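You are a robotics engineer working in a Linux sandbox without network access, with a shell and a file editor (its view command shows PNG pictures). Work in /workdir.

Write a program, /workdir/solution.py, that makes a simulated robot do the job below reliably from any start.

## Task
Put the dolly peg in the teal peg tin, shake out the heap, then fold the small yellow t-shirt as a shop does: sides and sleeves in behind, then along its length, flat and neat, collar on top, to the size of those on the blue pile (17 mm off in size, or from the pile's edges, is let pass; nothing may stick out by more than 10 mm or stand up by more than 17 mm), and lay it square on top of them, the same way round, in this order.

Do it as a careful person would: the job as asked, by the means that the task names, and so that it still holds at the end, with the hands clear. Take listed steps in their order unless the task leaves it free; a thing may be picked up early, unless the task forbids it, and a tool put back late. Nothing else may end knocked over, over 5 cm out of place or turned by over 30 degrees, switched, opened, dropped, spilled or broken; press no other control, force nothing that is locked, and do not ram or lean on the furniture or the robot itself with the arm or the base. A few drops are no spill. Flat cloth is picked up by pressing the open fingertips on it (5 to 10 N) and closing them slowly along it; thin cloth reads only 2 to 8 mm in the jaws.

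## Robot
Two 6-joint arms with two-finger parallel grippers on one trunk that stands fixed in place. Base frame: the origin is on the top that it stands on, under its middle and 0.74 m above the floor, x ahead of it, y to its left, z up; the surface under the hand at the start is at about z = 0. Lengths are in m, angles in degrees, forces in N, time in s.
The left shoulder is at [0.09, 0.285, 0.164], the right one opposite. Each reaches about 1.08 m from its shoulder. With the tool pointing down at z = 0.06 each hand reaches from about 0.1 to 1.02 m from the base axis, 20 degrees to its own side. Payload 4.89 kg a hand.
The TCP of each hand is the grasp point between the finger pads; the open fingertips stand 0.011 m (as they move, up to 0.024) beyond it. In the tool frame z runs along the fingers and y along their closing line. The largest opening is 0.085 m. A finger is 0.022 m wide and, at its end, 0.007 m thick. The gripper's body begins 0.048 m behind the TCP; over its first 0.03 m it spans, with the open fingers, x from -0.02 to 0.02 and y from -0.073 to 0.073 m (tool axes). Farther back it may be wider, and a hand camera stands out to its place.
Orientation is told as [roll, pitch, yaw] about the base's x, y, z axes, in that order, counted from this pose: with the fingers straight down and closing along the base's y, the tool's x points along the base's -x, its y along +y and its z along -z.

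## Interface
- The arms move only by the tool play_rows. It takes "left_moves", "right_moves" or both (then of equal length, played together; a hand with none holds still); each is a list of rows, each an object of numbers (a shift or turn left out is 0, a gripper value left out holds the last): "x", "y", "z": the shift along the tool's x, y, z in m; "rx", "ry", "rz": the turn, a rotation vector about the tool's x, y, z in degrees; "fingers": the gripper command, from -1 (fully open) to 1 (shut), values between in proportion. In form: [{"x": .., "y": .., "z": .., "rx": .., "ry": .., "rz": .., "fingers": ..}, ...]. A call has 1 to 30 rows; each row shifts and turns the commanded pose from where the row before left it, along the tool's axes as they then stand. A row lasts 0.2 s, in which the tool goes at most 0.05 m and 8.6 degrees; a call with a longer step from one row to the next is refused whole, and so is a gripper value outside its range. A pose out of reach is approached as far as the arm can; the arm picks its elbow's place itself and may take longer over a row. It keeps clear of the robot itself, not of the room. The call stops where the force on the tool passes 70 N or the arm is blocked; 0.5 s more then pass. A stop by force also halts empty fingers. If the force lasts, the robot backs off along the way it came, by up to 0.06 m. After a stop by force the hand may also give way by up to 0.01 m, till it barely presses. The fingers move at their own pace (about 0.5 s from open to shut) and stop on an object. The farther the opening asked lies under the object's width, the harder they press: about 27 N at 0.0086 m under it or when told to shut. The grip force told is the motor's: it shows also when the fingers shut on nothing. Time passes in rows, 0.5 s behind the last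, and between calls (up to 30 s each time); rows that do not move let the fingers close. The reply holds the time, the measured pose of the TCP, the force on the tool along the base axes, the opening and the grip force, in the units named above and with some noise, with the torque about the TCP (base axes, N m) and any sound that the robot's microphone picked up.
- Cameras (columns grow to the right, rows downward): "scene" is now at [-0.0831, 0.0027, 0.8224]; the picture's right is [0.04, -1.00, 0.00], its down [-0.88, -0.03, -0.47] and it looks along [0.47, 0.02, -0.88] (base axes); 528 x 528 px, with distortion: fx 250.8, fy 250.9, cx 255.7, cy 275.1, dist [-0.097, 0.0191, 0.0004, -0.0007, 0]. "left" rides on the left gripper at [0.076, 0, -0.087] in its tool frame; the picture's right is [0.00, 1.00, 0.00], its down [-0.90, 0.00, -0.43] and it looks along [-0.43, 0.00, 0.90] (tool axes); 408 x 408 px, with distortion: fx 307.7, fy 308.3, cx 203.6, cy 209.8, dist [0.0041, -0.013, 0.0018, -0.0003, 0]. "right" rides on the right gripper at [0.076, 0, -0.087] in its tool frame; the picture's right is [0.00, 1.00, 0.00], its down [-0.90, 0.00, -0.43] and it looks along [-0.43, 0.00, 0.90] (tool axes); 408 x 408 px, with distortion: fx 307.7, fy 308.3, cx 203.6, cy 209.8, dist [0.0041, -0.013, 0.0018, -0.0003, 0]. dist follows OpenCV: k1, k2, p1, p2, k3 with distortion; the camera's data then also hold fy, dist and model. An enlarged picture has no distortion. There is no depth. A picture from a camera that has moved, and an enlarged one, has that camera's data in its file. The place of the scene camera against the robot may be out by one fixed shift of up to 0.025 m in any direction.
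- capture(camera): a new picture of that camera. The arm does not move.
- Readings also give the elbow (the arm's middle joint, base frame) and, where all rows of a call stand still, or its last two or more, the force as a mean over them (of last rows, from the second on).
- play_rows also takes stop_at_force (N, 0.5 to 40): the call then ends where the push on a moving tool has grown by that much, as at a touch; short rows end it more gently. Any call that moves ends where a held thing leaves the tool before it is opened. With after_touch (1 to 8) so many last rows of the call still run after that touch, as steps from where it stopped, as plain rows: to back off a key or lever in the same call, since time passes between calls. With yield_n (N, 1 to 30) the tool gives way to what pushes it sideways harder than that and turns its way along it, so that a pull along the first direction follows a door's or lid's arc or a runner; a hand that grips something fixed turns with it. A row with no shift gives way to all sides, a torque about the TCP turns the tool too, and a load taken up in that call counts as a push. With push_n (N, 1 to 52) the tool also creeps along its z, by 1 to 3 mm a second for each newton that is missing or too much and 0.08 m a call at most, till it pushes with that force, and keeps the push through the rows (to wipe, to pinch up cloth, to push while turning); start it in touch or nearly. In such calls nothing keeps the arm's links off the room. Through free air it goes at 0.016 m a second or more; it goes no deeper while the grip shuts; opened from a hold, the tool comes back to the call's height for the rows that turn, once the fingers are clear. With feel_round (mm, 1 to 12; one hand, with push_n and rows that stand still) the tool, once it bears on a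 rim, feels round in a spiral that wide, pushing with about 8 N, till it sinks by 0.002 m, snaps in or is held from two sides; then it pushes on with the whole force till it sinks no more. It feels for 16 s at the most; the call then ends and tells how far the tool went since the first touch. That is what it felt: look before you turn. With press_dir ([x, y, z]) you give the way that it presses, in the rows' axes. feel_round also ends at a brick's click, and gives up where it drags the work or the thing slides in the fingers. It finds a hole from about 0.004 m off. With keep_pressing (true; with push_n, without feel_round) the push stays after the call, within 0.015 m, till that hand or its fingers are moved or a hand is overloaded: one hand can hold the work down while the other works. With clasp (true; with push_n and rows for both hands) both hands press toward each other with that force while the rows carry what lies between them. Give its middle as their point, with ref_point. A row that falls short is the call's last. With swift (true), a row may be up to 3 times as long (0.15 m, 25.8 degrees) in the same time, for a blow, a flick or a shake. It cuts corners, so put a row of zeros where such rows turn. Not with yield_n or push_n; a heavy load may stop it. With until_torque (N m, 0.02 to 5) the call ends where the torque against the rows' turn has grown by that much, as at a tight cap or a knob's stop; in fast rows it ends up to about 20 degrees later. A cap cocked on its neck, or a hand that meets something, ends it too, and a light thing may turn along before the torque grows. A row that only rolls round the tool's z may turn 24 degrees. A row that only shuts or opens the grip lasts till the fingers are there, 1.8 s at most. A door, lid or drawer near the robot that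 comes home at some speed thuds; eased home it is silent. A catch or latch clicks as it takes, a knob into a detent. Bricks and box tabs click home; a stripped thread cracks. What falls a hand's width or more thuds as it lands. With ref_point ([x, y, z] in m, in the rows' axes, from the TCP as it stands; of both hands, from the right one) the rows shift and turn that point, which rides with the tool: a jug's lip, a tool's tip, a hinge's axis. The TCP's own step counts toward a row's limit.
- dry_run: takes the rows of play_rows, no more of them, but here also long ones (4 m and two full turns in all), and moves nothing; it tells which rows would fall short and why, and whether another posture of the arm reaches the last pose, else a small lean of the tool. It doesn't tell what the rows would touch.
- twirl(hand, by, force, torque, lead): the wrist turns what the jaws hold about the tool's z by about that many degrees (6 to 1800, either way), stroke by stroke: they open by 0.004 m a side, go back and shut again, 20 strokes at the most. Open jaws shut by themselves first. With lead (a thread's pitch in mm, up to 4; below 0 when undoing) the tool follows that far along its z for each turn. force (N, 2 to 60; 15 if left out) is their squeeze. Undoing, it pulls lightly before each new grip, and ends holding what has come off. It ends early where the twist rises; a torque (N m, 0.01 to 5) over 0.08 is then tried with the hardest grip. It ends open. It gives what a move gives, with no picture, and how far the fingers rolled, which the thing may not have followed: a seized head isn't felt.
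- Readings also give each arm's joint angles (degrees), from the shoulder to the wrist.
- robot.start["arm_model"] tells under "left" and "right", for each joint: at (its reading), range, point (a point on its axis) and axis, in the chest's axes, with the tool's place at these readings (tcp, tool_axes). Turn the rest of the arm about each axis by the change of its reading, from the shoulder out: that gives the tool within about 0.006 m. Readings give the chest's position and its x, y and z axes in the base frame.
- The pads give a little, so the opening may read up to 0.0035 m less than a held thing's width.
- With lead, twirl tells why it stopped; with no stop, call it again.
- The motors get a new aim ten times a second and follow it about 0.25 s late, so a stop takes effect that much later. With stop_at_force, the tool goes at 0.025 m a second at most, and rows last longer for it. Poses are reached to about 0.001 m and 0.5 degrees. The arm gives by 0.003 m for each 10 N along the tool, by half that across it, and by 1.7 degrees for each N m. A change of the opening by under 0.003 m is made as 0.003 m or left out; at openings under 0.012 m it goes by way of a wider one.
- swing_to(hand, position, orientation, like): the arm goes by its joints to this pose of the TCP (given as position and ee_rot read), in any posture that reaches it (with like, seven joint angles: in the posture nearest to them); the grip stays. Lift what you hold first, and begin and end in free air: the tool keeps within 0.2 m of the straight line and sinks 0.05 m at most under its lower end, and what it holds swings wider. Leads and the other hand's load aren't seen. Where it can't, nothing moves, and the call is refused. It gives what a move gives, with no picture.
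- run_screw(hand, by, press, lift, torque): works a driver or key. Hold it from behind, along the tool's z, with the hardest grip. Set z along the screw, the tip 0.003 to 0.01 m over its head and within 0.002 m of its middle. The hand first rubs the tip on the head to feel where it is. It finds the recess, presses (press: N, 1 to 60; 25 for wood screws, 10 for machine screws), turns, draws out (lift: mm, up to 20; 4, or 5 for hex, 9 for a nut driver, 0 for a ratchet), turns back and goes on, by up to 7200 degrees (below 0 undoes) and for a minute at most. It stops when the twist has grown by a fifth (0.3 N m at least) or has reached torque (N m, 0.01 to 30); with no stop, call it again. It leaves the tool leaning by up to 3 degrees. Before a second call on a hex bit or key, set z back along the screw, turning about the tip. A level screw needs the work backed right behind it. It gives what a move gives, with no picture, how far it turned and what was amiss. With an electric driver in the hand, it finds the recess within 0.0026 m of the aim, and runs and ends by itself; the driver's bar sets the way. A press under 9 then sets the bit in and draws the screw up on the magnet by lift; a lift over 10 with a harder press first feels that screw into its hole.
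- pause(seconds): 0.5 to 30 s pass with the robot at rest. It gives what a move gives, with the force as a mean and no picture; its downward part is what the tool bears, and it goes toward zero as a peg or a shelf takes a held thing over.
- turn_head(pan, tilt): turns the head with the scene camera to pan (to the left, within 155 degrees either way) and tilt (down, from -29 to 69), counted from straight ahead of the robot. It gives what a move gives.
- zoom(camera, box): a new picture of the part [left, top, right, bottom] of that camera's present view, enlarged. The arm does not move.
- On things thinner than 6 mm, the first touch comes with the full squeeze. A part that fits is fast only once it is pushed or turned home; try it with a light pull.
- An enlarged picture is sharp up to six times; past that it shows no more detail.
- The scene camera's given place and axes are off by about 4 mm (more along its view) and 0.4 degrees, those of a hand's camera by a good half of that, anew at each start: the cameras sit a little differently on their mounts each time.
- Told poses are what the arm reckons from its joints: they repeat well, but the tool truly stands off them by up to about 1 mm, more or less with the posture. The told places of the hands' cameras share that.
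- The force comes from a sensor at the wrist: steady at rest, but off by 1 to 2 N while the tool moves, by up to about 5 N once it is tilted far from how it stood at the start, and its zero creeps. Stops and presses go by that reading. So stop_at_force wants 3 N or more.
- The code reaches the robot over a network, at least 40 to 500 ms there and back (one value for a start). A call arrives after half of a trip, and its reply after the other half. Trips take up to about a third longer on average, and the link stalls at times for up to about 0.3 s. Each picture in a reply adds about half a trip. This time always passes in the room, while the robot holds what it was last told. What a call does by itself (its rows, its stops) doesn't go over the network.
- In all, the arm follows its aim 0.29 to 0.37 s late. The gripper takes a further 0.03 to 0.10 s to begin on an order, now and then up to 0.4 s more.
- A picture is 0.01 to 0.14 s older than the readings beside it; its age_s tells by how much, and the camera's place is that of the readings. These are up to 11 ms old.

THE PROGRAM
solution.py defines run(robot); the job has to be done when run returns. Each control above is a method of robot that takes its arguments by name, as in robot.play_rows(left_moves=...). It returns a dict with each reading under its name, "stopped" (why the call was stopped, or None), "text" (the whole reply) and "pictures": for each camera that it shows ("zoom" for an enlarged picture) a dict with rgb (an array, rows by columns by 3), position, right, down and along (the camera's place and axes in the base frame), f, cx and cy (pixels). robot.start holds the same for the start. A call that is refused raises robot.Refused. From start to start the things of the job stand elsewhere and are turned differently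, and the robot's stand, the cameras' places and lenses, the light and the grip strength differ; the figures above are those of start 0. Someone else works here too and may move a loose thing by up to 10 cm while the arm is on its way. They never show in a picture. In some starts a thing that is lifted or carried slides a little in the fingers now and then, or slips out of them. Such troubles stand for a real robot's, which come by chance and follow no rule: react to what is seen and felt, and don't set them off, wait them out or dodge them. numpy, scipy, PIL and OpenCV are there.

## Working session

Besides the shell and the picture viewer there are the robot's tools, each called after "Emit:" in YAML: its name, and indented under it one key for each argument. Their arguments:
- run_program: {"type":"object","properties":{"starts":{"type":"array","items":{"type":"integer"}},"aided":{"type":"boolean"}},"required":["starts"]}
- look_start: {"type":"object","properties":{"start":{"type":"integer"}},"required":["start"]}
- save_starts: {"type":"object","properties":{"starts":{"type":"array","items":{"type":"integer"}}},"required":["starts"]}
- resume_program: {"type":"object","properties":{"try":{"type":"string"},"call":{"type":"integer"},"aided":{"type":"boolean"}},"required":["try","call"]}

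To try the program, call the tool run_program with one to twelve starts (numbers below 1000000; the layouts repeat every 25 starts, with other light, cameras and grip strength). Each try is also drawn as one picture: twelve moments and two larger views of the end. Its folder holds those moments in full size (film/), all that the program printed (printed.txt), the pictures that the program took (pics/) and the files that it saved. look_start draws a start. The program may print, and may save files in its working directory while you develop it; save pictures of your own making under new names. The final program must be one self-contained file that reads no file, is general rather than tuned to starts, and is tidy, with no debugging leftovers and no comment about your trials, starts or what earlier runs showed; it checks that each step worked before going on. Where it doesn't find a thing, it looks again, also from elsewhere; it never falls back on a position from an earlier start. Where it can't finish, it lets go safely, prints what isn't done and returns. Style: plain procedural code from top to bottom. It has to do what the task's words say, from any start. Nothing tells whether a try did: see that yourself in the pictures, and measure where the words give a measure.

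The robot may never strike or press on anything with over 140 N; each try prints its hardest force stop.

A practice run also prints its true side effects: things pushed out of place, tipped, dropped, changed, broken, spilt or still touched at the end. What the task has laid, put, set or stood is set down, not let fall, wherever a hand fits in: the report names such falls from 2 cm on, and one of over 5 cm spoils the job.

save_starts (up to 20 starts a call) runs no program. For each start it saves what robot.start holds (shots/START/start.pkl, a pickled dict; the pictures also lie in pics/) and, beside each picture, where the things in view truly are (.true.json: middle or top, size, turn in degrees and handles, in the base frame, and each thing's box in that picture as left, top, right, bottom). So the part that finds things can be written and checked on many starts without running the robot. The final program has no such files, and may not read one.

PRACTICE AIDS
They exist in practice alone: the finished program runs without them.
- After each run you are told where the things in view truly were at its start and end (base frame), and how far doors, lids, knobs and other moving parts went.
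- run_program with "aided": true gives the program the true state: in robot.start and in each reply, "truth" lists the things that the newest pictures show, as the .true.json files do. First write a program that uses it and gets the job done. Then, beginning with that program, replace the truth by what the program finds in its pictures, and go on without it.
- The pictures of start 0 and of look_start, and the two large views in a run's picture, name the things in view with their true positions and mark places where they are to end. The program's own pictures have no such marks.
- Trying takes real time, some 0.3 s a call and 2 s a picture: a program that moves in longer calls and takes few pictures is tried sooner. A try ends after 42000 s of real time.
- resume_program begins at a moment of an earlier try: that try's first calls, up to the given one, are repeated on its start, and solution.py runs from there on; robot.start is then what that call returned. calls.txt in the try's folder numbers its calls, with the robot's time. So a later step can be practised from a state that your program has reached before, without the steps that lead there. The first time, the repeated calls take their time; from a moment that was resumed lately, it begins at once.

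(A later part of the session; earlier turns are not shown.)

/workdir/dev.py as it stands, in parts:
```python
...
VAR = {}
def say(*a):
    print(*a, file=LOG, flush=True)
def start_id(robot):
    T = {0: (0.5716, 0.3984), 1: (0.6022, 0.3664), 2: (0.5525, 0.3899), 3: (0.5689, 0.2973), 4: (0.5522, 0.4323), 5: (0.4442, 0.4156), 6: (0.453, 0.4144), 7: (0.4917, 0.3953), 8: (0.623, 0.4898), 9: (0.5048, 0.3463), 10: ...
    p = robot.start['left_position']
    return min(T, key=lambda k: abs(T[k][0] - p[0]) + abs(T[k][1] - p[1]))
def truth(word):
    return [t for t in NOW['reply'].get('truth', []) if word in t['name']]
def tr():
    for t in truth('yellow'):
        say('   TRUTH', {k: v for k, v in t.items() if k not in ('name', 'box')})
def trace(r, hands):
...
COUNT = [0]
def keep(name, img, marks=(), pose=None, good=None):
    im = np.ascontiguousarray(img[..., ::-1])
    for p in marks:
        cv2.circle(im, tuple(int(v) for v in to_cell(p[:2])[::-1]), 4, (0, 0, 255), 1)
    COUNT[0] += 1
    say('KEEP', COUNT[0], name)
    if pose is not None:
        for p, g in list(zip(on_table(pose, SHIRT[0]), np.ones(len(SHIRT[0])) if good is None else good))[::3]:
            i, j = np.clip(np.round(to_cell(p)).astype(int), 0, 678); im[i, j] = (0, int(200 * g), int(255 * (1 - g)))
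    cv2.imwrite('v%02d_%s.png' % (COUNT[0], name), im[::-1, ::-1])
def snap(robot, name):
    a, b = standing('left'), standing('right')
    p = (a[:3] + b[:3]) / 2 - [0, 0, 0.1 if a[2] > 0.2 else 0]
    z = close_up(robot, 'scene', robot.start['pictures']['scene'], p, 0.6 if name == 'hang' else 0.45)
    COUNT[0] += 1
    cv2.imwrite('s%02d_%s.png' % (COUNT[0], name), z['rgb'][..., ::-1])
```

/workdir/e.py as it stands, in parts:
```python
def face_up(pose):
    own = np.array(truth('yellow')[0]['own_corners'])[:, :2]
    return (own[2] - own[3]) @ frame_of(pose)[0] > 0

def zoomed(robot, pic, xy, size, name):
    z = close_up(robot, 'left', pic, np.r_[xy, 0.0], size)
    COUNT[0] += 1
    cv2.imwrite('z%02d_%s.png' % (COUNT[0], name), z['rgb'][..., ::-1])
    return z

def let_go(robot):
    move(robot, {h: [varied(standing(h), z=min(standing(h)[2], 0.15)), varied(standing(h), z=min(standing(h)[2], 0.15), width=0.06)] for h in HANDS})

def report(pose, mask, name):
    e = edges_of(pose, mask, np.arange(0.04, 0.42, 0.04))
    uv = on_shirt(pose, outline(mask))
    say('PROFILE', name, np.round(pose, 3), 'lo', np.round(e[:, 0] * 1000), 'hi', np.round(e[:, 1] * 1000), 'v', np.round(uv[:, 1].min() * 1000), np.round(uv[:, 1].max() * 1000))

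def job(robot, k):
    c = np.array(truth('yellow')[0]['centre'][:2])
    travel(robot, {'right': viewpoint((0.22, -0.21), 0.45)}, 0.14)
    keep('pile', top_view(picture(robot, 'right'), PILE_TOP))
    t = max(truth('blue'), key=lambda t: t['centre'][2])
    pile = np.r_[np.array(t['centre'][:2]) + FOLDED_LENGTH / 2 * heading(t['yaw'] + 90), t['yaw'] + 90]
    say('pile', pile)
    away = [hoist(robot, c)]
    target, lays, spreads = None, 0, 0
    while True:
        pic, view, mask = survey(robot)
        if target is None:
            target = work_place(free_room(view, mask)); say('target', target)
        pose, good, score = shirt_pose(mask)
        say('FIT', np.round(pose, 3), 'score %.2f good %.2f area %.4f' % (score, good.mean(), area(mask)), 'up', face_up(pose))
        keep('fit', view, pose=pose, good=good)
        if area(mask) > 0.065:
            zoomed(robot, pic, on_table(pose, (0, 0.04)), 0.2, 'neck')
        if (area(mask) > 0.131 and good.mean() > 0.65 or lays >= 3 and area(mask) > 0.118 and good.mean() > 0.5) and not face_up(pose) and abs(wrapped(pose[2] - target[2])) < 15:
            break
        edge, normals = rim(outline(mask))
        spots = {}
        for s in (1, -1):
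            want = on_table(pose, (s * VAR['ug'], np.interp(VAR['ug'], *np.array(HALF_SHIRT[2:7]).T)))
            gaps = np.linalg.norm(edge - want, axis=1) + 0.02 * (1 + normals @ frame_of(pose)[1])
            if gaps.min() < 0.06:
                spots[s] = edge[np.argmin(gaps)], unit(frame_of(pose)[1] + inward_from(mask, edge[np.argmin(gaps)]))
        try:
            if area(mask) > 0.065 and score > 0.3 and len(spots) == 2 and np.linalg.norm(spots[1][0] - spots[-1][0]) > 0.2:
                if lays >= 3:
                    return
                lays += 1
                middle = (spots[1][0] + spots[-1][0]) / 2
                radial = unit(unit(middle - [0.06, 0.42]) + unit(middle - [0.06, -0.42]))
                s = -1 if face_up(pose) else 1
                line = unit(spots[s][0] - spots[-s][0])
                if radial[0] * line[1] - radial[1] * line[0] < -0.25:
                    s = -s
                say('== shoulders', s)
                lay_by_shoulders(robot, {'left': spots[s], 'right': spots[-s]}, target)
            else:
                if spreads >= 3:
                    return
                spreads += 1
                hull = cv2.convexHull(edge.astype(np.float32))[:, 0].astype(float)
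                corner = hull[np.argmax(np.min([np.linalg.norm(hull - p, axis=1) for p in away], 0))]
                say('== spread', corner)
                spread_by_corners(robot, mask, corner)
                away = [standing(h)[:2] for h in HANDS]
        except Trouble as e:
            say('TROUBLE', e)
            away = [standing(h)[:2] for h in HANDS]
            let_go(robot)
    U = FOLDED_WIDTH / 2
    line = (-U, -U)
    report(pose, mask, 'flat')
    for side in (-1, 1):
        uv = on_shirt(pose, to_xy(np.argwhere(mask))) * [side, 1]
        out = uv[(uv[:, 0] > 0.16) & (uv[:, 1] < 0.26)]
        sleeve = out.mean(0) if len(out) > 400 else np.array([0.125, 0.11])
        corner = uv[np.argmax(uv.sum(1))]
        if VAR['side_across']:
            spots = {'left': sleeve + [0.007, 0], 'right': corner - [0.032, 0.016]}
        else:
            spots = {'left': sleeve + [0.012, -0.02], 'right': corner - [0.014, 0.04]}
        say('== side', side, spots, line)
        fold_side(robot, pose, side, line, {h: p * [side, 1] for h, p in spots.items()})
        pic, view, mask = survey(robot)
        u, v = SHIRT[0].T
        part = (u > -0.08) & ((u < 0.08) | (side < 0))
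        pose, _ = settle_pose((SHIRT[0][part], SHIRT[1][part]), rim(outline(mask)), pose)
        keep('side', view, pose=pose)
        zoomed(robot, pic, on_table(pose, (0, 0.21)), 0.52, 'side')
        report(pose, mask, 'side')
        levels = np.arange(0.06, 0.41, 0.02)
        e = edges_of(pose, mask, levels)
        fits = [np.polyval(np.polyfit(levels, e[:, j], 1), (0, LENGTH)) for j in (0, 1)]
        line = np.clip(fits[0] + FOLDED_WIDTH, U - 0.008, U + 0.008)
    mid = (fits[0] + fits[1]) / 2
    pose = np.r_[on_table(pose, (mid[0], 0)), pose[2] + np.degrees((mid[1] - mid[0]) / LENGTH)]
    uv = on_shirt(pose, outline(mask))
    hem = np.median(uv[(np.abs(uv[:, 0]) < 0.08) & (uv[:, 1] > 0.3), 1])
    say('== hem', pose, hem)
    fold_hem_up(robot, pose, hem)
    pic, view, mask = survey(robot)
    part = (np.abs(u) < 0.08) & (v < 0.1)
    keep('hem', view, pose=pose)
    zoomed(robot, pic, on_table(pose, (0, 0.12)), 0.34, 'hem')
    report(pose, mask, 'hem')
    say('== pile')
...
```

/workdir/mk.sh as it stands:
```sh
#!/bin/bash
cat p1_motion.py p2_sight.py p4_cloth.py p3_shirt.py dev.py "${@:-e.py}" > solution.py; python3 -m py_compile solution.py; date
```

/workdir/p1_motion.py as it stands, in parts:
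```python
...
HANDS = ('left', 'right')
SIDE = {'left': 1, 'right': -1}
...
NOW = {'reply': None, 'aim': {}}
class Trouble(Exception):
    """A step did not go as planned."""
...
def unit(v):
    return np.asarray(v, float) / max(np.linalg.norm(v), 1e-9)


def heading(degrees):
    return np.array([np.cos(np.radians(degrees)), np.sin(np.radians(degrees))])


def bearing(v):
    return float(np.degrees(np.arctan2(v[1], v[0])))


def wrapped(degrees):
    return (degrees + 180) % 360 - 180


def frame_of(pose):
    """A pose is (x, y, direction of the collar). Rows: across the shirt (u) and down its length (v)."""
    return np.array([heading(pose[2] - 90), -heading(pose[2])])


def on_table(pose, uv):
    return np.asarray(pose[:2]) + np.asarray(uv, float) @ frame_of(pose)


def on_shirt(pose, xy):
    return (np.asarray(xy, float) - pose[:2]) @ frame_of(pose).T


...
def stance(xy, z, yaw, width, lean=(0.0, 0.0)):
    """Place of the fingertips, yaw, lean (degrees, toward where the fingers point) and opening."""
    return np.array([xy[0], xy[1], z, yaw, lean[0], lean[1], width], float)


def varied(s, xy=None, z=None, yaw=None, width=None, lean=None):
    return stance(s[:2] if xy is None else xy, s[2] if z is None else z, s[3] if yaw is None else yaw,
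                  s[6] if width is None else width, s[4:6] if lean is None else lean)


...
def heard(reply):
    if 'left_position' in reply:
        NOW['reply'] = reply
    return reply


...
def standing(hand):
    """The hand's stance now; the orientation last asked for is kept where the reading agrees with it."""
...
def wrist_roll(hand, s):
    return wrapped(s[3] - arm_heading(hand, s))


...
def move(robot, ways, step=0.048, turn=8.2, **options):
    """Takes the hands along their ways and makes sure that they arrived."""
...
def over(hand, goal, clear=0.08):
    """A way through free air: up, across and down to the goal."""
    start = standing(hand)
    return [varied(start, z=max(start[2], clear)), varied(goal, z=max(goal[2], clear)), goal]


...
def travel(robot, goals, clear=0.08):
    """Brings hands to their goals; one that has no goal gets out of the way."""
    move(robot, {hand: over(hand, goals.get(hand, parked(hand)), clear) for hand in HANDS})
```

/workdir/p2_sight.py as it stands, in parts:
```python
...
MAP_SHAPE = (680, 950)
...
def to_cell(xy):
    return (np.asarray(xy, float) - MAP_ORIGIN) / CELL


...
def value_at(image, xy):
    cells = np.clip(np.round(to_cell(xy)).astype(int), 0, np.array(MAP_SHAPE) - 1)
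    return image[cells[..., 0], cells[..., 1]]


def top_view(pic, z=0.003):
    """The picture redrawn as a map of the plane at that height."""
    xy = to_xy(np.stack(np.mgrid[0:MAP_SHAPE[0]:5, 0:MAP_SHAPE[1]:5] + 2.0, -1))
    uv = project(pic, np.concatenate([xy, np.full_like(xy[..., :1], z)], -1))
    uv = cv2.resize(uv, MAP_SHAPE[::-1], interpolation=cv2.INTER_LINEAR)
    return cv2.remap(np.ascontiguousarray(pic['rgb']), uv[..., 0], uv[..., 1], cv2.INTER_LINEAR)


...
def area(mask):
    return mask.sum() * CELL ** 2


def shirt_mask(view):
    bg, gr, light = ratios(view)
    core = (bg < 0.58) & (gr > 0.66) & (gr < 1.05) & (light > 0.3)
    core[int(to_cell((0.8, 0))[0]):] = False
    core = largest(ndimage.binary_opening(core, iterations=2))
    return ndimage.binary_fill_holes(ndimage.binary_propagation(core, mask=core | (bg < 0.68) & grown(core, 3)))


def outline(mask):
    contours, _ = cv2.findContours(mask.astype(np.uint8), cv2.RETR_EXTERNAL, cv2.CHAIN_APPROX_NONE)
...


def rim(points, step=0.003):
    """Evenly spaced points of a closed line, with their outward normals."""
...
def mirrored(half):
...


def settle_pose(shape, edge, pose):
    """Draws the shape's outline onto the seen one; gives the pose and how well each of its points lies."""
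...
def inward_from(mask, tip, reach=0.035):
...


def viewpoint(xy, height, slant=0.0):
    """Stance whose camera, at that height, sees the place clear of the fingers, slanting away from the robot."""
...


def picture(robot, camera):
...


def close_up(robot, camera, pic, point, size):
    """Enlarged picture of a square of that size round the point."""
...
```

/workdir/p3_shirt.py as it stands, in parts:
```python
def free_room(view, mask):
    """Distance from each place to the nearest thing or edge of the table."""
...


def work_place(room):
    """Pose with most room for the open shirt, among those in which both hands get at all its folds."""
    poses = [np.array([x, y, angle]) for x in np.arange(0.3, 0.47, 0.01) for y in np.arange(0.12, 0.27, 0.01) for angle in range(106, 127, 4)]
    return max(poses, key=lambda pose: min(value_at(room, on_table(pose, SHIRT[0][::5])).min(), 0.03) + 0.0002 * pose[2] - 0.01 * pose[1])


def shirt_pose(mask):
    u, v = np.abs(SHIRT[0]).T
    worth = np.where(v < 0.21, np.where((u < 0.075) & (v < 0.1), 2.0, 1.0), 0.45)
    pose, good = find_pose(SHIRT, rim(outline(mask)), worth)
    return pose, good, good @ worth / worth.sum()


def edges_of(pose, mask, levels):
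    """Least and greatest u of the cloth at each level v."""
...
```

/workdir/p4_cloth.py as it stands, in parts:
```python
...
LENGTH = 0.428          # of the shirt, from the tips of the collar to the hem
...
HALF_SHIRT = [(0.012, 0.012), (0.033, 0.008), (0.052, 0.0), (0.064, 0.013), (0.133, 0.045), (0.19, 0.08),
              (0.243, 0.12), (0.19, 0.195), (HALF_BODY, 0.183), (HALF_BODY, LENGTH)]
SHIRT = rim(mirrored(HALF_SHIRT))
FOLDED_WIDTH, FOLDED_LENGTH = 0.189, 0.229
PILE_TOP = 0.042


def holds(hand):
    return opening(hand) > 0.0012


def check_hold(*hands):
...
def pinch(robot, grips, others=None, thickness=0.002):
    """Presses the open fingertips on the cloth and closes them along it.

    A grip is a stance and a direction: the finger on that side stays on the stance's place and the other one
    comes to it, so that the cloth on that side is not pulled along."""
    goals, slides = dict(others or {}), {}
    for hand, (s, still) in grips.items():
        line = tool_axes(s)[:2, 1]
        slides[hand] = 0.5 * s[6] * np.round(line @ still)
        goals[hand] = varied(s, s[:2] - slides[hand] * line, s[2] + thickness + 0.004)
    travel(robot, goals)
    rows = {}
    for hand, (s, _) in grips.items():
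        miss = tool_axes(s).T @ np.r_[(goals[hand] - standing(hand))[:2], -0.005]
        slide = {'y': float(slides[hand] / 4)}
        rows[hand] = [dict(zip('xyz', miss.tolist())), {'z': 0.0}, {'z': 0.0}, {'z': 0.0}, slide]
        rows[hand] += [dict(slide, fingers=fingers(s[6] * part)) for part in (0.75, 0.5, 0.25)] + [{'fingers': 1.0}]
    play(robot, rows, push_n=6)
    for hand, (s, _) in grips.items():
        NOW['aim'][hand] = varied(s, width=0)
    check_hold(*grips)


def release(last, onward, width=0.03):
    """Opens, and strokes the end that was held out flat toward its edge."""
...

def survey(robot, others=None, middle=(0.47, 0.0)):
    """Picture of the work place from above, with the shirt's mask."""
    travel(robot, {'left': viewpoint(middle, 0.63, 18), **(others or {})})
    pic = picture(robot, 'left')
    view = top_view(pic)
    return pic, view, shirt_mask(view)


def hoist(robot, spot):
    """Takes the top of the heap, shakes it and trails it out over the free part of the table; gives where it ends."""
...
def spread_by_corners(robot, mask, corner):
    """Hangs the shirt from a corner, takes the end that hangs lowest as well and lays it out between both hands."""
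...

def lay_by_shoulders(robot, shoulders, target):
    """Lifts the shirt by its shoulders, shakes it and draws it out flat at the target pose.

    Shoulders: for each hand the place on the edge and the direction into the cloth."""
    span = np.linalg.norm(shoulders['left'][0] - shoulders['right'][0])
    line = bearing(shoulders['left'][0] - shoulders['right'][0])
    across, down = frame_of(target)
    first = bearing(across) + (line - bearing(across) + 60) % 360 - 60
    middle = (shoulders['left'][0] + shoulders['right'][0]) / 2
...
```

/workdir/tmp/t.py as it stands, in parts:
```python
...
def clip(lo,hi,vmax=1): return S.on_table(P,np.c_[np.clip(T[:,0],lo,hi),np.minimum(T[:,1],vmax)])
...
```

View /workdir/tmp/a.png

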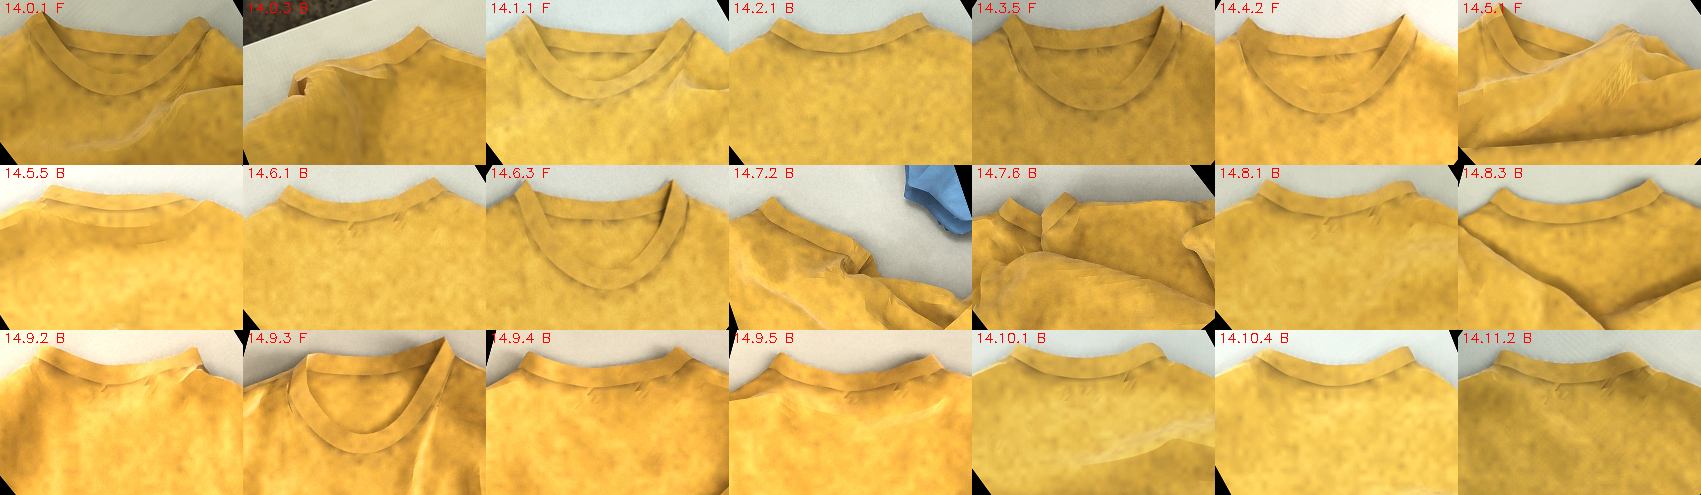

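```bash
cd /workdir; cp p4_cloth.py old/p4_014.py; cp e.py old/e_014.py; cp p3_shirt.py old/p3_014.py
python3 - <<'EOF'
s=open('p4_cloth.py').read()
head=s[:s.index('def lay_by_shoulders')]
head=head.replace("SHIRT = rim(mirrored(HALF_SHIRT))\nFOLDED_WIDTH, FOLDED_LENGTH = 0.189, 0.229\nPILE_TOP = 0.042\n",
"""FOLDED_WIDTH, FOLDED_LENGTH = 0.189, 0.229
SHIRT = rim(mirrored(HALF_SHIRT))
STRIP = rim(mirrored(HALF_SHIRT[:4] + [(FOLDED_WIDTH / 2, 0.027), (FOLDED_WIDTH / 2, LENGTH)]))
PACKET = rim(mirrored(HALF_SHIRT[:4] + [(FOLDED_WIDTH / 2, 0.027), (FOLDED_WIDTH / 2, FOLDED_LENGTH)]))
PILE_TOP = 0.042
AIRY = np.array([0.47, 0.0])
""").replace("push_n=6","push_n=VAR['push']")
head=head.replace("def survey(robot, others=None, middle=(0.47, 0.0)):","def survey(robot, others=None, middle=(0.46, 0.0)):")
new='''def bar(middle, z, line, lean=(0.0, 0.0), splay=0.0):
    """The taut line between the hands: its middle, height, direction to the left hand, and how the hands lean."""
    return np.array([middle[0], middle[1], z, line, lean[0], lean[1], splay], float)


def ways_along(route, span, turns):
    ways = {hand: [] for hand in HANDS}
    for b in route:
        for hand in HANDS:
            outward = SIDE[hand] * heading(b[3])
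            lean = b[4:6] - b[6] * outward
            z = b[2] + 0.011 * np.sin(np.radians(abs(lean @ outward)))
            ways[hand].append(stance(b[:2] + span / 2 * outward, z, b[3] + turns[hand], 0, lean))
    return ways


def easy_turns(route, span):
    """Turns of the hands against the line that point their cameras apart, if the wrists allow it."""
    turns = {'left': 180, 'right': 0}
    for hand, way in ways_along(route, span, turns).items():
        rolls = np.unwrap([wrist_roll(hand, s) for s in way], period=360)
        turns[hand] += 180 * (np.abs(rolls).max() > 160)
    return turns


def line_between(spots):
    gap = spots['left'] - spots['right']
    return (spots['left'] + spots['right']) / 2, (bearing(gap) + 90) % 360 - 90, np.linalg.norm(gap)


def shared_out(a, b):
    """Gives each hand the one of two spots that lies to its side."""
    outward = sum(unit((a + b) / 2 - [0.06, 0.42 * side]) for side in (1, -1))
    return dict(zip(HANDS, (a, b) if wrapped(bearing(a - b) - bearing(outward)) > 0 else (b, a)))


def places(room, shape, angles):
    """For each direction of the collar the pose in which the shape has most room, the best first."""
    middles = np.stack(np.mgrid[0.36:0.62:0.01, -0.14:0.16:0.01], -1).reshape(-1, 2)
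    found = []
    for rank, angle in enumerate(angles):
        necks = middles + LENGTH / 2 * heading(angle)
        clear = value_at(room, necks[:, None] + shape[::6] @ frame_of((0, 0, angle))).min(1)
        scores = np.minimum(clear, 0.035) - 0.04 * np.linalg.norm(middles - AIRY, axis=1) - 0.001 * rank
        found.append((scores.max(), np.r_[necks[np.argmax(scores)], angle]))
    return [pose for _, pose in sorted(found, key=lambda f: -f[0])]


def pick_up(robot, spots, height, layings, width, splays=(0,), thickness=0.002):
    """Pinches the cloth at two spots and lifts it by the line between them, for the first laying that is in reach."""
    middle, line, span = line_between(spots)
    for target, laying in layings:
        for splay in splays:
            turning = np.linspace(line, laying[0][3], 2 + int(abs(line - laying[0][3]) // 35))
            rise = [bar(middle, z, line, splay=splay) for z in (0.0, 0.06)] + [bar((middle + AIRY) / 2, 0.65 * height, line, splay=splay)]
            rise += [bar(AIRY, height, angle, splay=splay) for angle in turning[1:]]
            turns = easy_turns(rise + laying, span)
            ways = ways_along(rise + laying, span, turns)
            if in_reach(robot, {hand: over(hand, way[0]) + way[2:] for hand, way in ways.items()}):
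                pinch(robot, {hand: (varied(way[0], width=width), np.zeros(2)) for hand, way in ways.items()}, thickness=thickness)
                move(robot, ways_along(rise[1:], span, turns))
                check_hold(*HANDS)
                return target, laying, rise[-1], span, turns
    raise Trouble('the hands cannot reach all the way with the shirt')


def shake(robot, at, span, turns):
    ways = ways_along([at + [0, 0, dz, 0, 0, 0, 0] for dz in (-0.07, -0.07, 0.02, 0.02, -0.07, -0.07, 0, 0)], span, turns)
    move(robot, ways, step=0.14, swift=True)


def put_down(robot, laying, span, turns, onward, step=0.04):
    ways = ways_along(laying, span, turns)
    move(robot, ways, step=step)
    check_hold(*HANDS)
    snap(robot, 'down')
    move(robot, {hand: release(way[-1], onward) for hand, way in ways.items()}, step=0.03)


def lay_open(robot, pose, mask, side, flip, room):
    """Lifts the shirt by the shoulder and the hem's corner of one side, shakes it and trails it out on the table."""
    edge = outline(mask)
    uv = on_shirt(pose, edge) * [side, 1]
    tip = edge[np.argmax(uv.sum(1))]
    top = edge[np.argmin(np.linalg.norm(uv - [VAR['ug'], np.interp(VAR['ug'], *np.array(HALF_SHIRT[2:7]).T)], axis=1))]
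    shoulder = top + 0.018 * frame_of(pose)[1]
    spots = shared_out(shoulder, tip + 0.022 * inward_from(mask, tip))
    turn = 0 if spots['left'] is shoulder else 180
    held = -side if flip else side
    layings = []
    for target in places(room, SHIRT[0][held * SHIRT[0][:, 0] < 0.18], np.array([90, 100, 80, 110, 70, 120, 60, 130, 50]) - turn):
        onward, end, line = held * frame_of(target)[0], on_table(target, (held * 0.128, 0.235)), target[2] + turn
        layings.append((target, [bar(end - back * onward, z, line, -25 * onward) for back, z in ((0.39, 0.39), (0.02, 0.03), (0, 0.03), (0, 0.013))]))
    target, laying, at, span, turns = pick_up(robot, spots, 0.4, layings, 0.034)
    move(robot, ways_along([at], 0.4, turns), step=0.005, stop_at_force=3)
    span = np.linalg.norm((standing('left') - standing('right'))[:2]) - 0.008
    if VAR['shake']:
        shake(robot, at, span, turns)
    snap(robot, 'hang')
    put_down(robot, laying, span, turns, held * frame_of(target)[0], 0.048)
    return target


def fold_sides(robot, pose, side, room, reversal):
    """Lifts the open shirt, front up, along one fold, so that this side drops behind; lays the other side on the table
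    and turns back, so that the front comes down over both."""
    half = FOLDED_WIDTH / 2 - 0.001
    shoulder = on_table(pose, (side * half, 0.046))
    spots = shared_out(shoulder, on_table(pose, (side * half, LENGTH - 0.016)))
    turn = 0 if spots['left'] is shoulder else 180
    path = [(0.345 - reversal - half, 0.345, 0), (-half, reversal, 0), (-half, reversal, 0), (-half, reversal, 0),
            (half - 0.035, 0.022, VAR['lean']), (half - 0.013, 0.009 + 0.008 * np.sin(np.radians(VAR['lean'])), VAR['lean'])]
    layings = []
    for target in places(room, STRIP[0], np.array([25, 35, 15, 45, 5, 55, 65]) * (-1 if turn else 1)):
        onward = side * frame_of(target)[0]
        layings.append((target, [bar(on_table(target, (side * u, 0.229)), z, target[2] + turn, -lean * onward) for u, z, lean in path]))
    target, laying, at, span, turns = pick_up(robot, spots, 0.36, layings, VAR['w'])
    span += VAR['stretch']
    move(robot, ways_along(laying[:1], span, turns))
    snap(robot, 'hang')
    move(robot, ways_along(laying[1:2], span, turns), step=0.04)
    snap(robot, 'turn')
    put_down(robot, laying[2:], span, turns, side * frame_of(target)[0], 0.03)
    return target


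def fold_onto_pile(robot, pose, edges, pile):
    """Lifts the strip along its last fold and trails it onto the pile, the half with the collar on top."""
    fold = FOLDED_LENGTH - 0.003
    onward = frame_of(pile)[1]
    near = on_table(pile, (0, FOLDED_LENGTH))
    u = np.array([edges[0] + 0.022, min(edges[1] - 0.022, near[1] + 0.297)])
    spots = {hand: on_table(pose, (across, fold)) for hand, across in zip(HANDS, u)}
    path = [(-0.015, 0.24), (fold - 0.05, 0.04), (fold - 0.018, 0.014), (fold - 0.018, 0.01)]
    layings = [(pile, [bar(on_table(pile, (u.mean(), v)), PILE_TOP + z, pile[2] + 90, (lean_x, -lean), 4) for v, z in path])
               for lean_x, lean in ((0, 15), (0, 24), (0, 32), (0, 38), (-20, 38))]
    _, laying, at, span, turns = pick_up(robot, spots, PILE_TOP + 0.25, layings, VAR['wx'], (10, 20), 0.005)
    move(robot, ways_along(laying[:1], span + 0.003, turns))
    snap(robot, 'carry')
    put_down(robot, laying[1:], span + 0.003, turns, onward, 0.03)
'''
open('p4_cloth.py','w').write(head+new)
s=open('p3_shirt.py').read()
a=s.index('def work_place'); b=s.index('def shirt_pose')
s=s[:a]+s[b:]
s+='''

def parts(good, side):
    """How well the parts of the shirt's outline lie, with those of one side."""
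    u, v = SHIRT[0].T * [[side], [1]]
    where = {'neck': (np.abs(u) < 0.07) & (v < 0.03), 'hem': v > 0.425, 'shoulder': (u > 0.07) & (u < 0.135) & (v < 0.06),
             'sleeve': u > 0.16, 'flank': (u > 0.15) & (v > 0.2) & (v < 0.42)}
    return {name: float(good[points].mean()) for name, points in where.items()}
'''
open('p3_shirt.py','w').write(s)
s=open('e.py').read()
s=s[:s.index('def job')]+'''def job(robot, k):
    c = np.array(truth('yellow')[0]['centre'][:2])
    travel(robot, {'right': viewpoint((0.22, -0.21), 0.45)}, 0.14)
    keep('pile', top_view(picture(robot, 'right'), PILE_TOP))
    t = max(truth('blue'), key=lambda t: t['centre'][2])
    pile = np.r_[np.array(t['centre'][:2]) + FOLDED_LENGTH / 2 * heading(t['yaw'] + 90), t['yaw'] + 90]
    say('pile', pile)
    away = [hoist(robot, c)]
    opens, spreads, folds, strip = 0, 0, 0, None
    while True:
        pic, view, mask = survey(robot)
        room = free_room(view, mask)
        if strip is not None:
            pose, good = settle_pose(STRIP, rim(outline(mask)), strip)
            keep('strip', view, pose=pose, good=good, shape=STRIP)
            store(pic, zoomed(robot, pic, on_table(pose, (0, 0.21)), 0.5, 'strip'), 'strip')
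            report(strip, mask, 'strip')
            e = edges_of(pose, mask, np.arange(0.06, 0.41, 0.02))
            widths = e[:, 1] - e[:, 0]
            if np.nanmax(np.abs(widths - 0.189)) < 0.04:
                break
            strip = None
        pose, good, score = shirt_pose(mask)
        side = max((1, -1), key=lambda s: sum(parts(good, s).values()))
        p = parts(good, side)
        say('FIT', np.round(pose, 3), 'score %.2f area %.4f' % (score, area(mask)), 'up', face_up(pose), side, {n: round(g, 2) for n, g in p.items()})
        keep('fit', view, pose=pose, good=good)
        store(pic, zoomed(robot, pic, on_table(pose, (0, 0.04)), 0.2, 'neck') if score > 0.4 else None, 'fit')
        try:
            if area(mask) > 0.115 and min(p.values()) > 0.45 and face_up(pose) and (min(p.values()) > 0.6 or opens > 1):
                if folds >= 2:
                    return
                folds += 1
                zoomed(robot, pic, on_table(pose, (0, 0.21)), 0.56, 'open')
                say('== sides', side)
                strip = fold_sides(robot, pose, side, room, 0.172)
                say('target', strip)
            elif score > 0.44 and p['neck'] > 0.6 and p['shoulder'] > 0.55 and p['flank'] > 0.45:
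                if opens >= 3:
                    return
                opens += 1
                say('== open', side)
                say('target', lay_open(robot, pose, mask, side, not face_up(pose), room))
            else:
                if spreads >= 3 or folds:
                    return
                spreads += 1
                hull = cv2.convexHull(outline(mask).astype(np.float32))[:, 0].astype(float)
                corner = hull[np.argmax(np.min([np.linalg.norm(hull - p, axis=1) for p in away], 0))]
                say('== spread', corner)
                spread_by_corners(robot, mask, corner)
            away = [standing(h)[:2] for h in HANDS]
        except Trouble as e:
            say('TROUBLE', e)
            away = [standing(h)[:2] for h in HANDS]
            let_go(robot)
    levels = np.arange(0.06, 0.41, 0.02)
    mid = np.polyval(np.polyfit(levels[:9], e[:9].mean(1), 1), (0, LENGTH))
    pose = np.r_[on_table(pose, (mid[0], 0)), pose[2] + np.degrees((mid[1] - mid[0]) / LENGTH)]
    say('== pile', pose)
    fold_onto_pile(robot, pose, edges_of(pose, mask, [FOLDED_LENGTH])[0], pile)
    travel(robot, {'right': viewpoint(on_table(pile, (0, 0.115)), 0.45)}, 0.14)
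    pic = picture(robot, 'right')
    keep('end', top_view(pic, 0.055), pose=pile, shape=PACKET)
    report(pile, shirt_mask(top_view(pic, 0.055)), 'end')
    z = close_up(robot, 'right', pic, np.r_[on_table(pile, (0, 0.115)), 0.05], 0.32)
    store(pic, z, 'end')
    cv2.imwrite('z99_end.png', z['rgb'][..., ::-1])

def run(robot):
    heard(robot.start)
    k = start_id(robot); say('id', k, time.time())
    VAR.update(ug=(0.105, 0.125, 0.145)[k % 3], shake=k % 2, push=(6, 9)[(k // 2) % 2], w=(0.03, 0.04)[(k // 3) % 2], lean=(0, 22, 40)[k // 4], stretch=(0.004, 0.009)[k // 6], wx=(0.036, 0.05)[k % 2])
    say(VAR)
    try:
        job(robot, k)
    except (Trouble, robot.Refused) as e:
        say('FAILED', e); print('FAILED', str(e)[:100])
    except Exception:
        say(traceback.format_exc()); print('CRASH')
    say(time.time())
'''
open('e.py','w').write(s)
s=open('dev.py').read()
s=s.replace("def keep(name, img, marks=(), pose=None, good=None):","def store(pic, zoom, kind):\n    import pickle\n    COUNT[0] += 1\n    pickle.dump(dict(pic=pic, zoom=zoom, kind=kind, truth=NOW.get('truth')), open('d%02d_%s.pkl' % (COUNT[0], kind), 'wb'))\ndef keep(name, img, marks=(), pose=None, good=None, shape=None):\n    shape = SHIRT if shape is None else shape")
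s=s.replace("on_table(pose, SHIRT[0]), np.ones(len(SHIRT[0]))","on_table(pose, shape[0]), np.ones(len(shape[0]))")
s=s.replace("def tr():\n","def tr():\n    NOW['truth'] = NOW['reply'].get('truth')\n")
s=s.replace("own = np.array(truth('yellow')[0]['own_corners'])","own = np.array(truth('yellow')[0]['own_corners'])")
open('dev.py','w').write(s)
EOF
cat > ghost.py <<'EOF'


def run(robot):
    """Dry runs only."""
    global pinch, in_reach
    heard(robot.start)
    VAR.update(ug=0.125, shake=1, push=6, w=0.03, lean=25, stretch=0.004, wx=0.04)
    pic, view, mask = survey(robot)
    room = free_room(view, mask)
    keep('room', np.dstack([np.clip(room * 4000, 0, 255).astype(np.uint8)] * 3) // 2 + view // 2)
    class Done(Exception): pass
    tries = [0]
    reach = in_reach
    def counted(robot, ways):
        tries[0] += 1
        ok = reach(robot, ways)
        if ok:
            raise Done(np.round([ways[h][-1] for h in HANDS], 2).tolist())
        return ok
    in_reach = counted
    def attempt(name, f):
        tries[0] = 0
        try:
            f()
        except Done as e:
            say('RES', name, 'ok after', tries[0], e)
        except (Trouble, robot.Refused) as e:
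            say('RES', name, 'FAIL', tries[0], e)
    def drawn(pose):
        m = np.zeros(MAP_SHAPE, np.uint8)
        cv2.fillPoly(m, [to_cell(on_table(pose, mirrored(HALF_SHIRT)))[:, ::-1].astype(np.int32)], 1)
        return m > 0
    for pose, side in (((0.64, -0.2, -40), -1), ((0.64, 0.055, 35), 1)):
        for flip in (False, True):
            attempt('open %s %s' % (pose, flip), lambda: lay_open(robot, np.array(pose), drawn(np.array(pose)), side, flip, room))
    for turn in (0, 180):
        for held in (1, -1):
            pose = places(room, SHIRT[0][held * SHIRT[0][:, 0] < 0.18], np.array([90, 100, 80, 110, 70, 120, 60, 130, 50]) - turn)[0]
            for lean in (0, 40):
                VAR['lean'] = lean
                attempt('sides %s %s lean %s' % (pose.round(2), -held, lean), lambda: fold_sides(robot, pose, -held, room, 0.172))
    for sign in (1, -1):
        for pose in places(room, STRIP[0], np.array([25, 35, 15, 45, 5, 55, 65]) * sign)[:3]:
            for pile in ((0.33, -0.18, 0), (0.335, -0.245, -3), (0.33, -0.2, 10)):
                attempt('pile %s %s' % (pose.round(2), pile), lambda: fold_onto_pile(robot, pose, (-0.0945, 0.0945), np.array(pile)))
EOF
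./mk.sh ghost.py
```

```text
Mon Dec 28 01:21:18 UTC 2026
```

Emit:
run_program:
  starts: [0]
  aided: true

```text
start 0: the program ran to its end; ended at 9 s after 68 calls; force stops 0; side effects: none; picture: runs/017_start0/film.png
truly, at the start (base frame, m): dolly peg middle [0.024, -0.074, 0.008], turned 3.0 degrees; tin top [0.031, -0.22, 0.004], turned -91.0 degrees; small yellow t-shirt middle [0.165, 0.209, 0.033], its own corners (two of the hem, then the upper outer ends) [[0.097, 0.209, 0.001], [0.156, 0.211, 0.001], [0.199, 0.11, 0.001], [0.11, 0.287, 0.001]], the middle of its top edge [0.254, 0.203, 0.008], 19% lying open; ironing basket middle [0.435, 0.408, 0.023], turned -1.0 degrees; folded blue t-shirt middle [0.211, -0.188, 0.031], turned -87.0 degrees; folded blue t-shirt middle [0.222, -0.183, 0.01], turned -90.0 degrees
truly, at the end (base frame, m): dolly peg middle [0.024, -0.074, 0.008], turned 3.0 degrees; tin top [0.031, -0.22, 0.004], turned -91.0 degrees; small yellow t-shirt middle [0.165, 0.209, 0.033], its own corners (two of the hem, then the upper outer ends) [[0.097, 0.209, 0.001], [0.156, 0.211, 0.001], [0.199, 0.11, 0.001], [0.11, 0.287, 0.001]], the middle of its top edge [0.254, 0.203, 0.008], 19% lying open; folded blue t-shirt middle [0.211, -0.188, 0.031], turned -87.0 degrees; folded blue t-shirt middle [0.222, -0.183, 0.01], turned -90.0 degrees
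```

```bash
cd /workdir; grep RES runs/017_start0/log.txt | cut -c1-220; grep dry runs/017_start0/log.txt | grep -v "every row" | cut -c1-200 | head -20; cat runs/017_start0/printed.txt | tail
```

```text
RES open (0.64, -0.2, -40) False ok after 1 [[0.65, 0.26, 0.01, 270.0, -25.0, -0.0, 0.0], [0.65, -0.1, 0.01, 90.0, -25.0, -0.0, 0.0]]
RES open (0.64, -0.2, -40) True ok after 1 [[0.26, 0.16, 0.01, 290.0, 23.49, 8.55, 0.0], [0.38, -0.17, 0.01, 110.0, 23.49, 8.55, 0.0]]
RES open (0.64, 0.055, 35) False ok after 1 [[0.65, 0.16, 0.01, 270.0, -25.0, -0.0, 0.0], [0.65, -0.2, 0.01, 90.0, -25.0, 0.0, 0.0]]
RES open (0.64, 0.055, 35) True ok after 1 [[0.31, 0.1, 0.01, 290.0, 23.49, 8.55, 0.0], [0.43, -0.23, 0.01, 110.0, 23.49, 8.55, 0.0]]
RES sides [ 0.52  0.21 90.  ] -1 lean 0 ok after 1 [[0.58, 0.24, 0.01, 215.0, -0.0, 0.0, 0.0], [0.28, 0.03, 0.01, 35.0, 0.0, 0.0, 0.0]]
RES sides [ 0.52  0.21 90.  ] -1 lean 40 ok after 1 [[0.58, 0.24, 0.01, 215.0, 22.94, -32.77, 0.0], [0.28, 0.03, 0.01, 35.0, 22.94, -32.77, 0.0]]
RES sides [  0.41   0.2  110.  ] 1 lean 0 ok after 1 [[0.67, 0.11, 0.01, 215.0, 0.0, -0.0, 0.0], [0.37, -0.1, 0.01, 35.0, 0.0, 0.0, 0.0]]
RES sides [  0.41   0.2  110.  ] 1 lean 40 ok after 1 [[0.67, 0.11, 0.01, 215.0, -22.94, 32.77, 0.0], [0.37, -0.1, 0.01, 35.0, -22.94, 32.77, 0.0]]
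RES sides [  0.52  -0.18 -70.  ] -1 lean 0 ok after 1 [[0.32, 0.16, 0.01, 335.0, 0.0, 0.0, 0.0], [0.66, 0.0, 0.01, 155.0, 0.0, 0.0, 0.0]]
RES sides [  0.52  -0.18 -70.  ] -1 lean 40 ok after 1 [[0.32, 0.16, 0.01, 335.0, -16.9, -36.25, 0.0], [0.66, 0.0, 0.01, 155.0, -16.9, -36.25, 0.0]]
RES sides [  0.52  -0.15 -90.  ] 1 lean 0 ok after 1 [[0.26, 0.01, 0.01, 335.0, 0.0, -0.0, 0.0], [0.59, -0.14, 0.01, 155.0, -0.0, 0.0, 0.0]]
RES sides [  0.52  -0.15 -90.  ] 1 lean 40 ok after 1 [[0.26, 0.01, 0.01, 335.0, 16.9, 36.25, 0.0], [0.59, -0.14, 0.01, 155.0, 16.9, 36.25, 0.0]]
RES pile [ 0.67  0.2  35.  ] (0.33, -0.18, 0) ok after 1 [[0.12, -0.11, 0.06, 270.0, -0.0, -19.0, 0.0], [0.12, -0.25, 0.05, 90.0, 0.0, -11.0, 0.0]]
RES pile [ 0.67  0.2  35.  ] (0.335, -0.245, -3) ok after 5 [[0.13, -0.16, 0.06, 267.0, -0.21, -35.99, 0.0], [0.12, -0.3, 0.06, 87.0, 0.21, -28.01, 0.0]]
RES pile [ 0.67  0.2  35.  ] (0.33, -0.2, 10) ok after 3 [[0.11, -0.16, 0.06, 280.0, 0.69, -27.94, 0.0], [0.14, -0.29, 0.06, 100.0, -0.69, -20.06, 0.0]]
RES pile [ 0.66  0.2  25.  ] (0.33, -0.18, 0) ok after 1 [[0.12, -0.11, 0.06, 270.0, -0.0, -19.0, 0.0], [0.12, -0.25, 0.05, 90.0, 0.0, -11.0, 0.0]]
RES pile [ 0.66  0.2  25.  ] (0.335, -0.245, -3) ok after 5 [[0.13, -0.16, 0.06, 267.0, -0.21, -35.99, 0.0], [0.12, -0.3, 0.06, 87.0, 0.21, -28.01, 0.0]]
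RES pile [ 0.66  0.2  25.  ] (0.33, -0.2, 10) ok after 3 [[0.11, -0.16, 0.06, 280.0, 0.69, -27.94, 0.0], [0.14, -0.29, 0.06, 100.0, -0.69, -20.06, 0.0]]
RES pile [ 0.68  0.15 15.  ] (0.33, -0.18, 0) ok after 1 [[0.12, -0.11, 0.06, 270.0, -0.0, -19.0, 0.0], [0.12, -0.25, 0.05, 90.0, 0.0, -11.0, 0.0]]
RES pile [ 0.68  0.15 15.  ] (0.335, -0.245, -3) ok after 5 [[0.13, -0.16, 0.06, 267.0, -0.21, -35.99, 0.0], [0.12, -0.3, 0.06, 87.0, 0.21, -28.01, 0.0]]
RES pile [ 0.68  0.15 15.  ] (0.33, -0.2, 10) ok after 3 [[0.11, -0.16, 0.06, 280.0, 0.69, -27.94, 0.0], [0.14, -0.29, 0.06, 100.0, -0.69, -20.06, 0.0]]
RES pile [  0.66  -0.09 -25.  ] (0.33, -0.18, 0) ok after 1 [[0.12, -0.11, 0.06, 270.0, -0.0, -19.0, 0.0], [0.12, -0.25, 0.05, 90.0, 0.0, -11.0, 0.0]]
RES pile [  0.66  -0.09 -25.  ] (0.335, -0.245, -3) ok after 5 [[0.13, -0.16, 0.06, 267.0, -0.21, -35.99, 0.0], [0.12, -0.3, 0.06, 87.0, 0.21, -28.01, 0.0]]
RES pile [  0.66  -0.09 -25.  ] (0.33, -0.2, 10) ok after 3 [[0.11, -0.16, 0.06, 280.0, 0.69, -27.94, 0.0], [0.14, -0.29, 0.06, 100.0, -0.69, -20.06, 0.0]]
RES pile [  0.65  -0.12 -35.  ] (0.33, -0.18, 0) ok after 1 [[0.12, -0.11, 0.06, 270.0, -0.0, -19.0, 0.0], [0.12, -0.25, 0.05, 90.0, 0.0, -11.0, 0.0]]
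RES pile [  0.65  -0.12 -35.  ] (0.335, -0.245, -3) ok after 5 [[0.13, -0.16, 0.06, 267.0, -0.21, -35.99, 0.0], [0.12, -0.3, 0.06, 87.0, 0.21, -28.01, 0.0]]
RES pile [  0.65  -0.12 -35.  ] (0.33, -0.2, 10) ok after 3 [[0.11, -0.16, 0.06, 280.0, 0.69, -27.94, 0.0], [0.14, -0.29, 0.06, 100.0, -0.69, -20.06, 0.0]]
RES pile [  0.68  -0.06 -15.  ] (0.33, -0.18, 0) ok after 1 [[0.12, -0.11, 0.06, 270.0, -0.0, -19.0, 0.0], [0.12, -0.25, 0.05, 90.0, 0.0, -11.0, 0.0]]
RES pile [  0.68  -0.06 -15.  ] (0.335, -0.245, -3) ok after 5 [[0.13, -0.16, 0.06, 267.0, -0.21, -35.99, 0.0], [0.12, -0.3, 0.06, 87.0, 0.21, -28.01, 0.0]]
RES pile [  0.68  -0.06 -15.  ] (0.33, -0.2, 10) ok after 3 [[0.11, -0.16, 0.06, 280.0, 0.69, -27.94, 0.0], [0.14, -0.29, 0.06, 100.0, -0.69, -20.06, 0.0]]
   dry: right hand would fall short: row 10, 11, 12 (row 10: the arm would meet the robot's body; short by 0.049 m and 0.0 degrees; no clear posture reaches the last pose from here; it does with the t
   dry: right hand would fall short: row 10, 11, 12 (row 10: the arm would meet the robot's body; short by 0.05 m and 0.0 degrees; no clear posture reaches the last pose from here; it does with the to
   dry: right hand would fall short: row 11, 12 (row 11: the arm would meet the robot's body; short by 0.034 m and 0.0 degrees; no clear posture reaches the last pose from here; it does with the tool 
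   dry: right hand would fall short: row 11, 12 (row 11: the arm would meet the robot's body; short by 0.034 m and 0.0 degrees; no clear posture reaches the last pose from here; it does with the tool 
   dry: right hand would fall short: row 9, 10, 11 (row 9: the arm would meet the robot's body; short by 0.014 m and 0.0 degrees; no clear posture reaches the last pose from here; it does with the too
   dry: right hand would fall short: row 9, 10, 11 (row 9: the arm would meet the robot's body; short by 0.014 m and 0.0 degrees; no clear posture reaches the last pose from here; it does with the too
   dry: right hand would fall short: row 8, 9, 10 (row 8: the arm would meet the robot's body; short by 0.049 m and 0.0 degrees; no clear posture reaches the last pose from here; it does with the tool
   dry: right hand would fall short: row 8, 9, 10 (row 8: the arm would meet the robot's body; short by 0.049 m and 0.0 degrees; no clear posture reaches the last pose from here; it does with the tool
   dry: right hand would fall short: row 9, 10 (row 9: the arm would meet the robot's body; short by 0.034 m and 0.0 degrees; no clear posture reaches the last pose from here; it does with the tool tu
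   dry: right hand would fall short: row 9, 10 (row 9: the arm would meet the robot's body; short by 0.034 m and 0.0 degrees; no clear posture reaches the last pose from here; it does with the tool tu
   dry: right hand would fall short: row 8, 9, 10 (row 8: the arm would meet the robot's body; short by 0.014 m and 0.0 degrees; no clear posture reaches the last pose from here; it does with the tool
   dry: right hand would fall short: row 8, 9, 10 (row 8: the arm would meet the robot's body; short by 0.014 m and 0.0 degrees; no clear posture reaches the last pose from here; it does with the tool
   dry: right hand would fall short: row 8, 9, 10 (row 8: the arm would meet the robot's body; short by 0.05 m and 0.0 degrees; no clear posture reaches the last pose from here; it does with the tool 
   dry: right hand would fall short: row 8, 9, 10 (row 8: the arm would meet the robot's body; short by 0.049 m and 0.0 degrees; no clear posture reaches the last pose from here; it does with the tool
   dry: right hand would fall short: row 9, 10 (row 9: the arm would meet the robot's body; short by 0.034 m and 0.0 degrees; no clear posture reaches the last pose from here; it does with the tool tu
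   dry: right hand would fall short: row 9, 10 (row 9: the arm would meet the robot's body; short by 0.034 m and 0.0 degrees; no clear posture reaches the last pose from here; it does with the tool tu
   dry: right hand would fall short: row 8, 9, 10 (row 8: the arm would meet the robot's body; short by 0.014 m and 0.0 degrees; no clear posture reaches the last pose from here; it does with the tool
   dry: right hand would fall short: row 8, 9, 10 (row 8: the arm would meet the robot's body; short by 0.014 m and 0.0 degrees; no clear posture reaches the last pose from here; it does with the tool
   dry: right hand would fall short: row 8, 9, 10 (row 8: the arm would meet the robot's body; short by 0.05 m and 0.0 degrees; no clear posture reaches the last pose from here; it does with the tool 
   dry: right hand would fall short: row 8, 9, 10 (row 8: the arm would meet the robot's body; short by 0.049 m and 0.0 degrees; no clear posture reaches the last pose from here; it does with the tool
```

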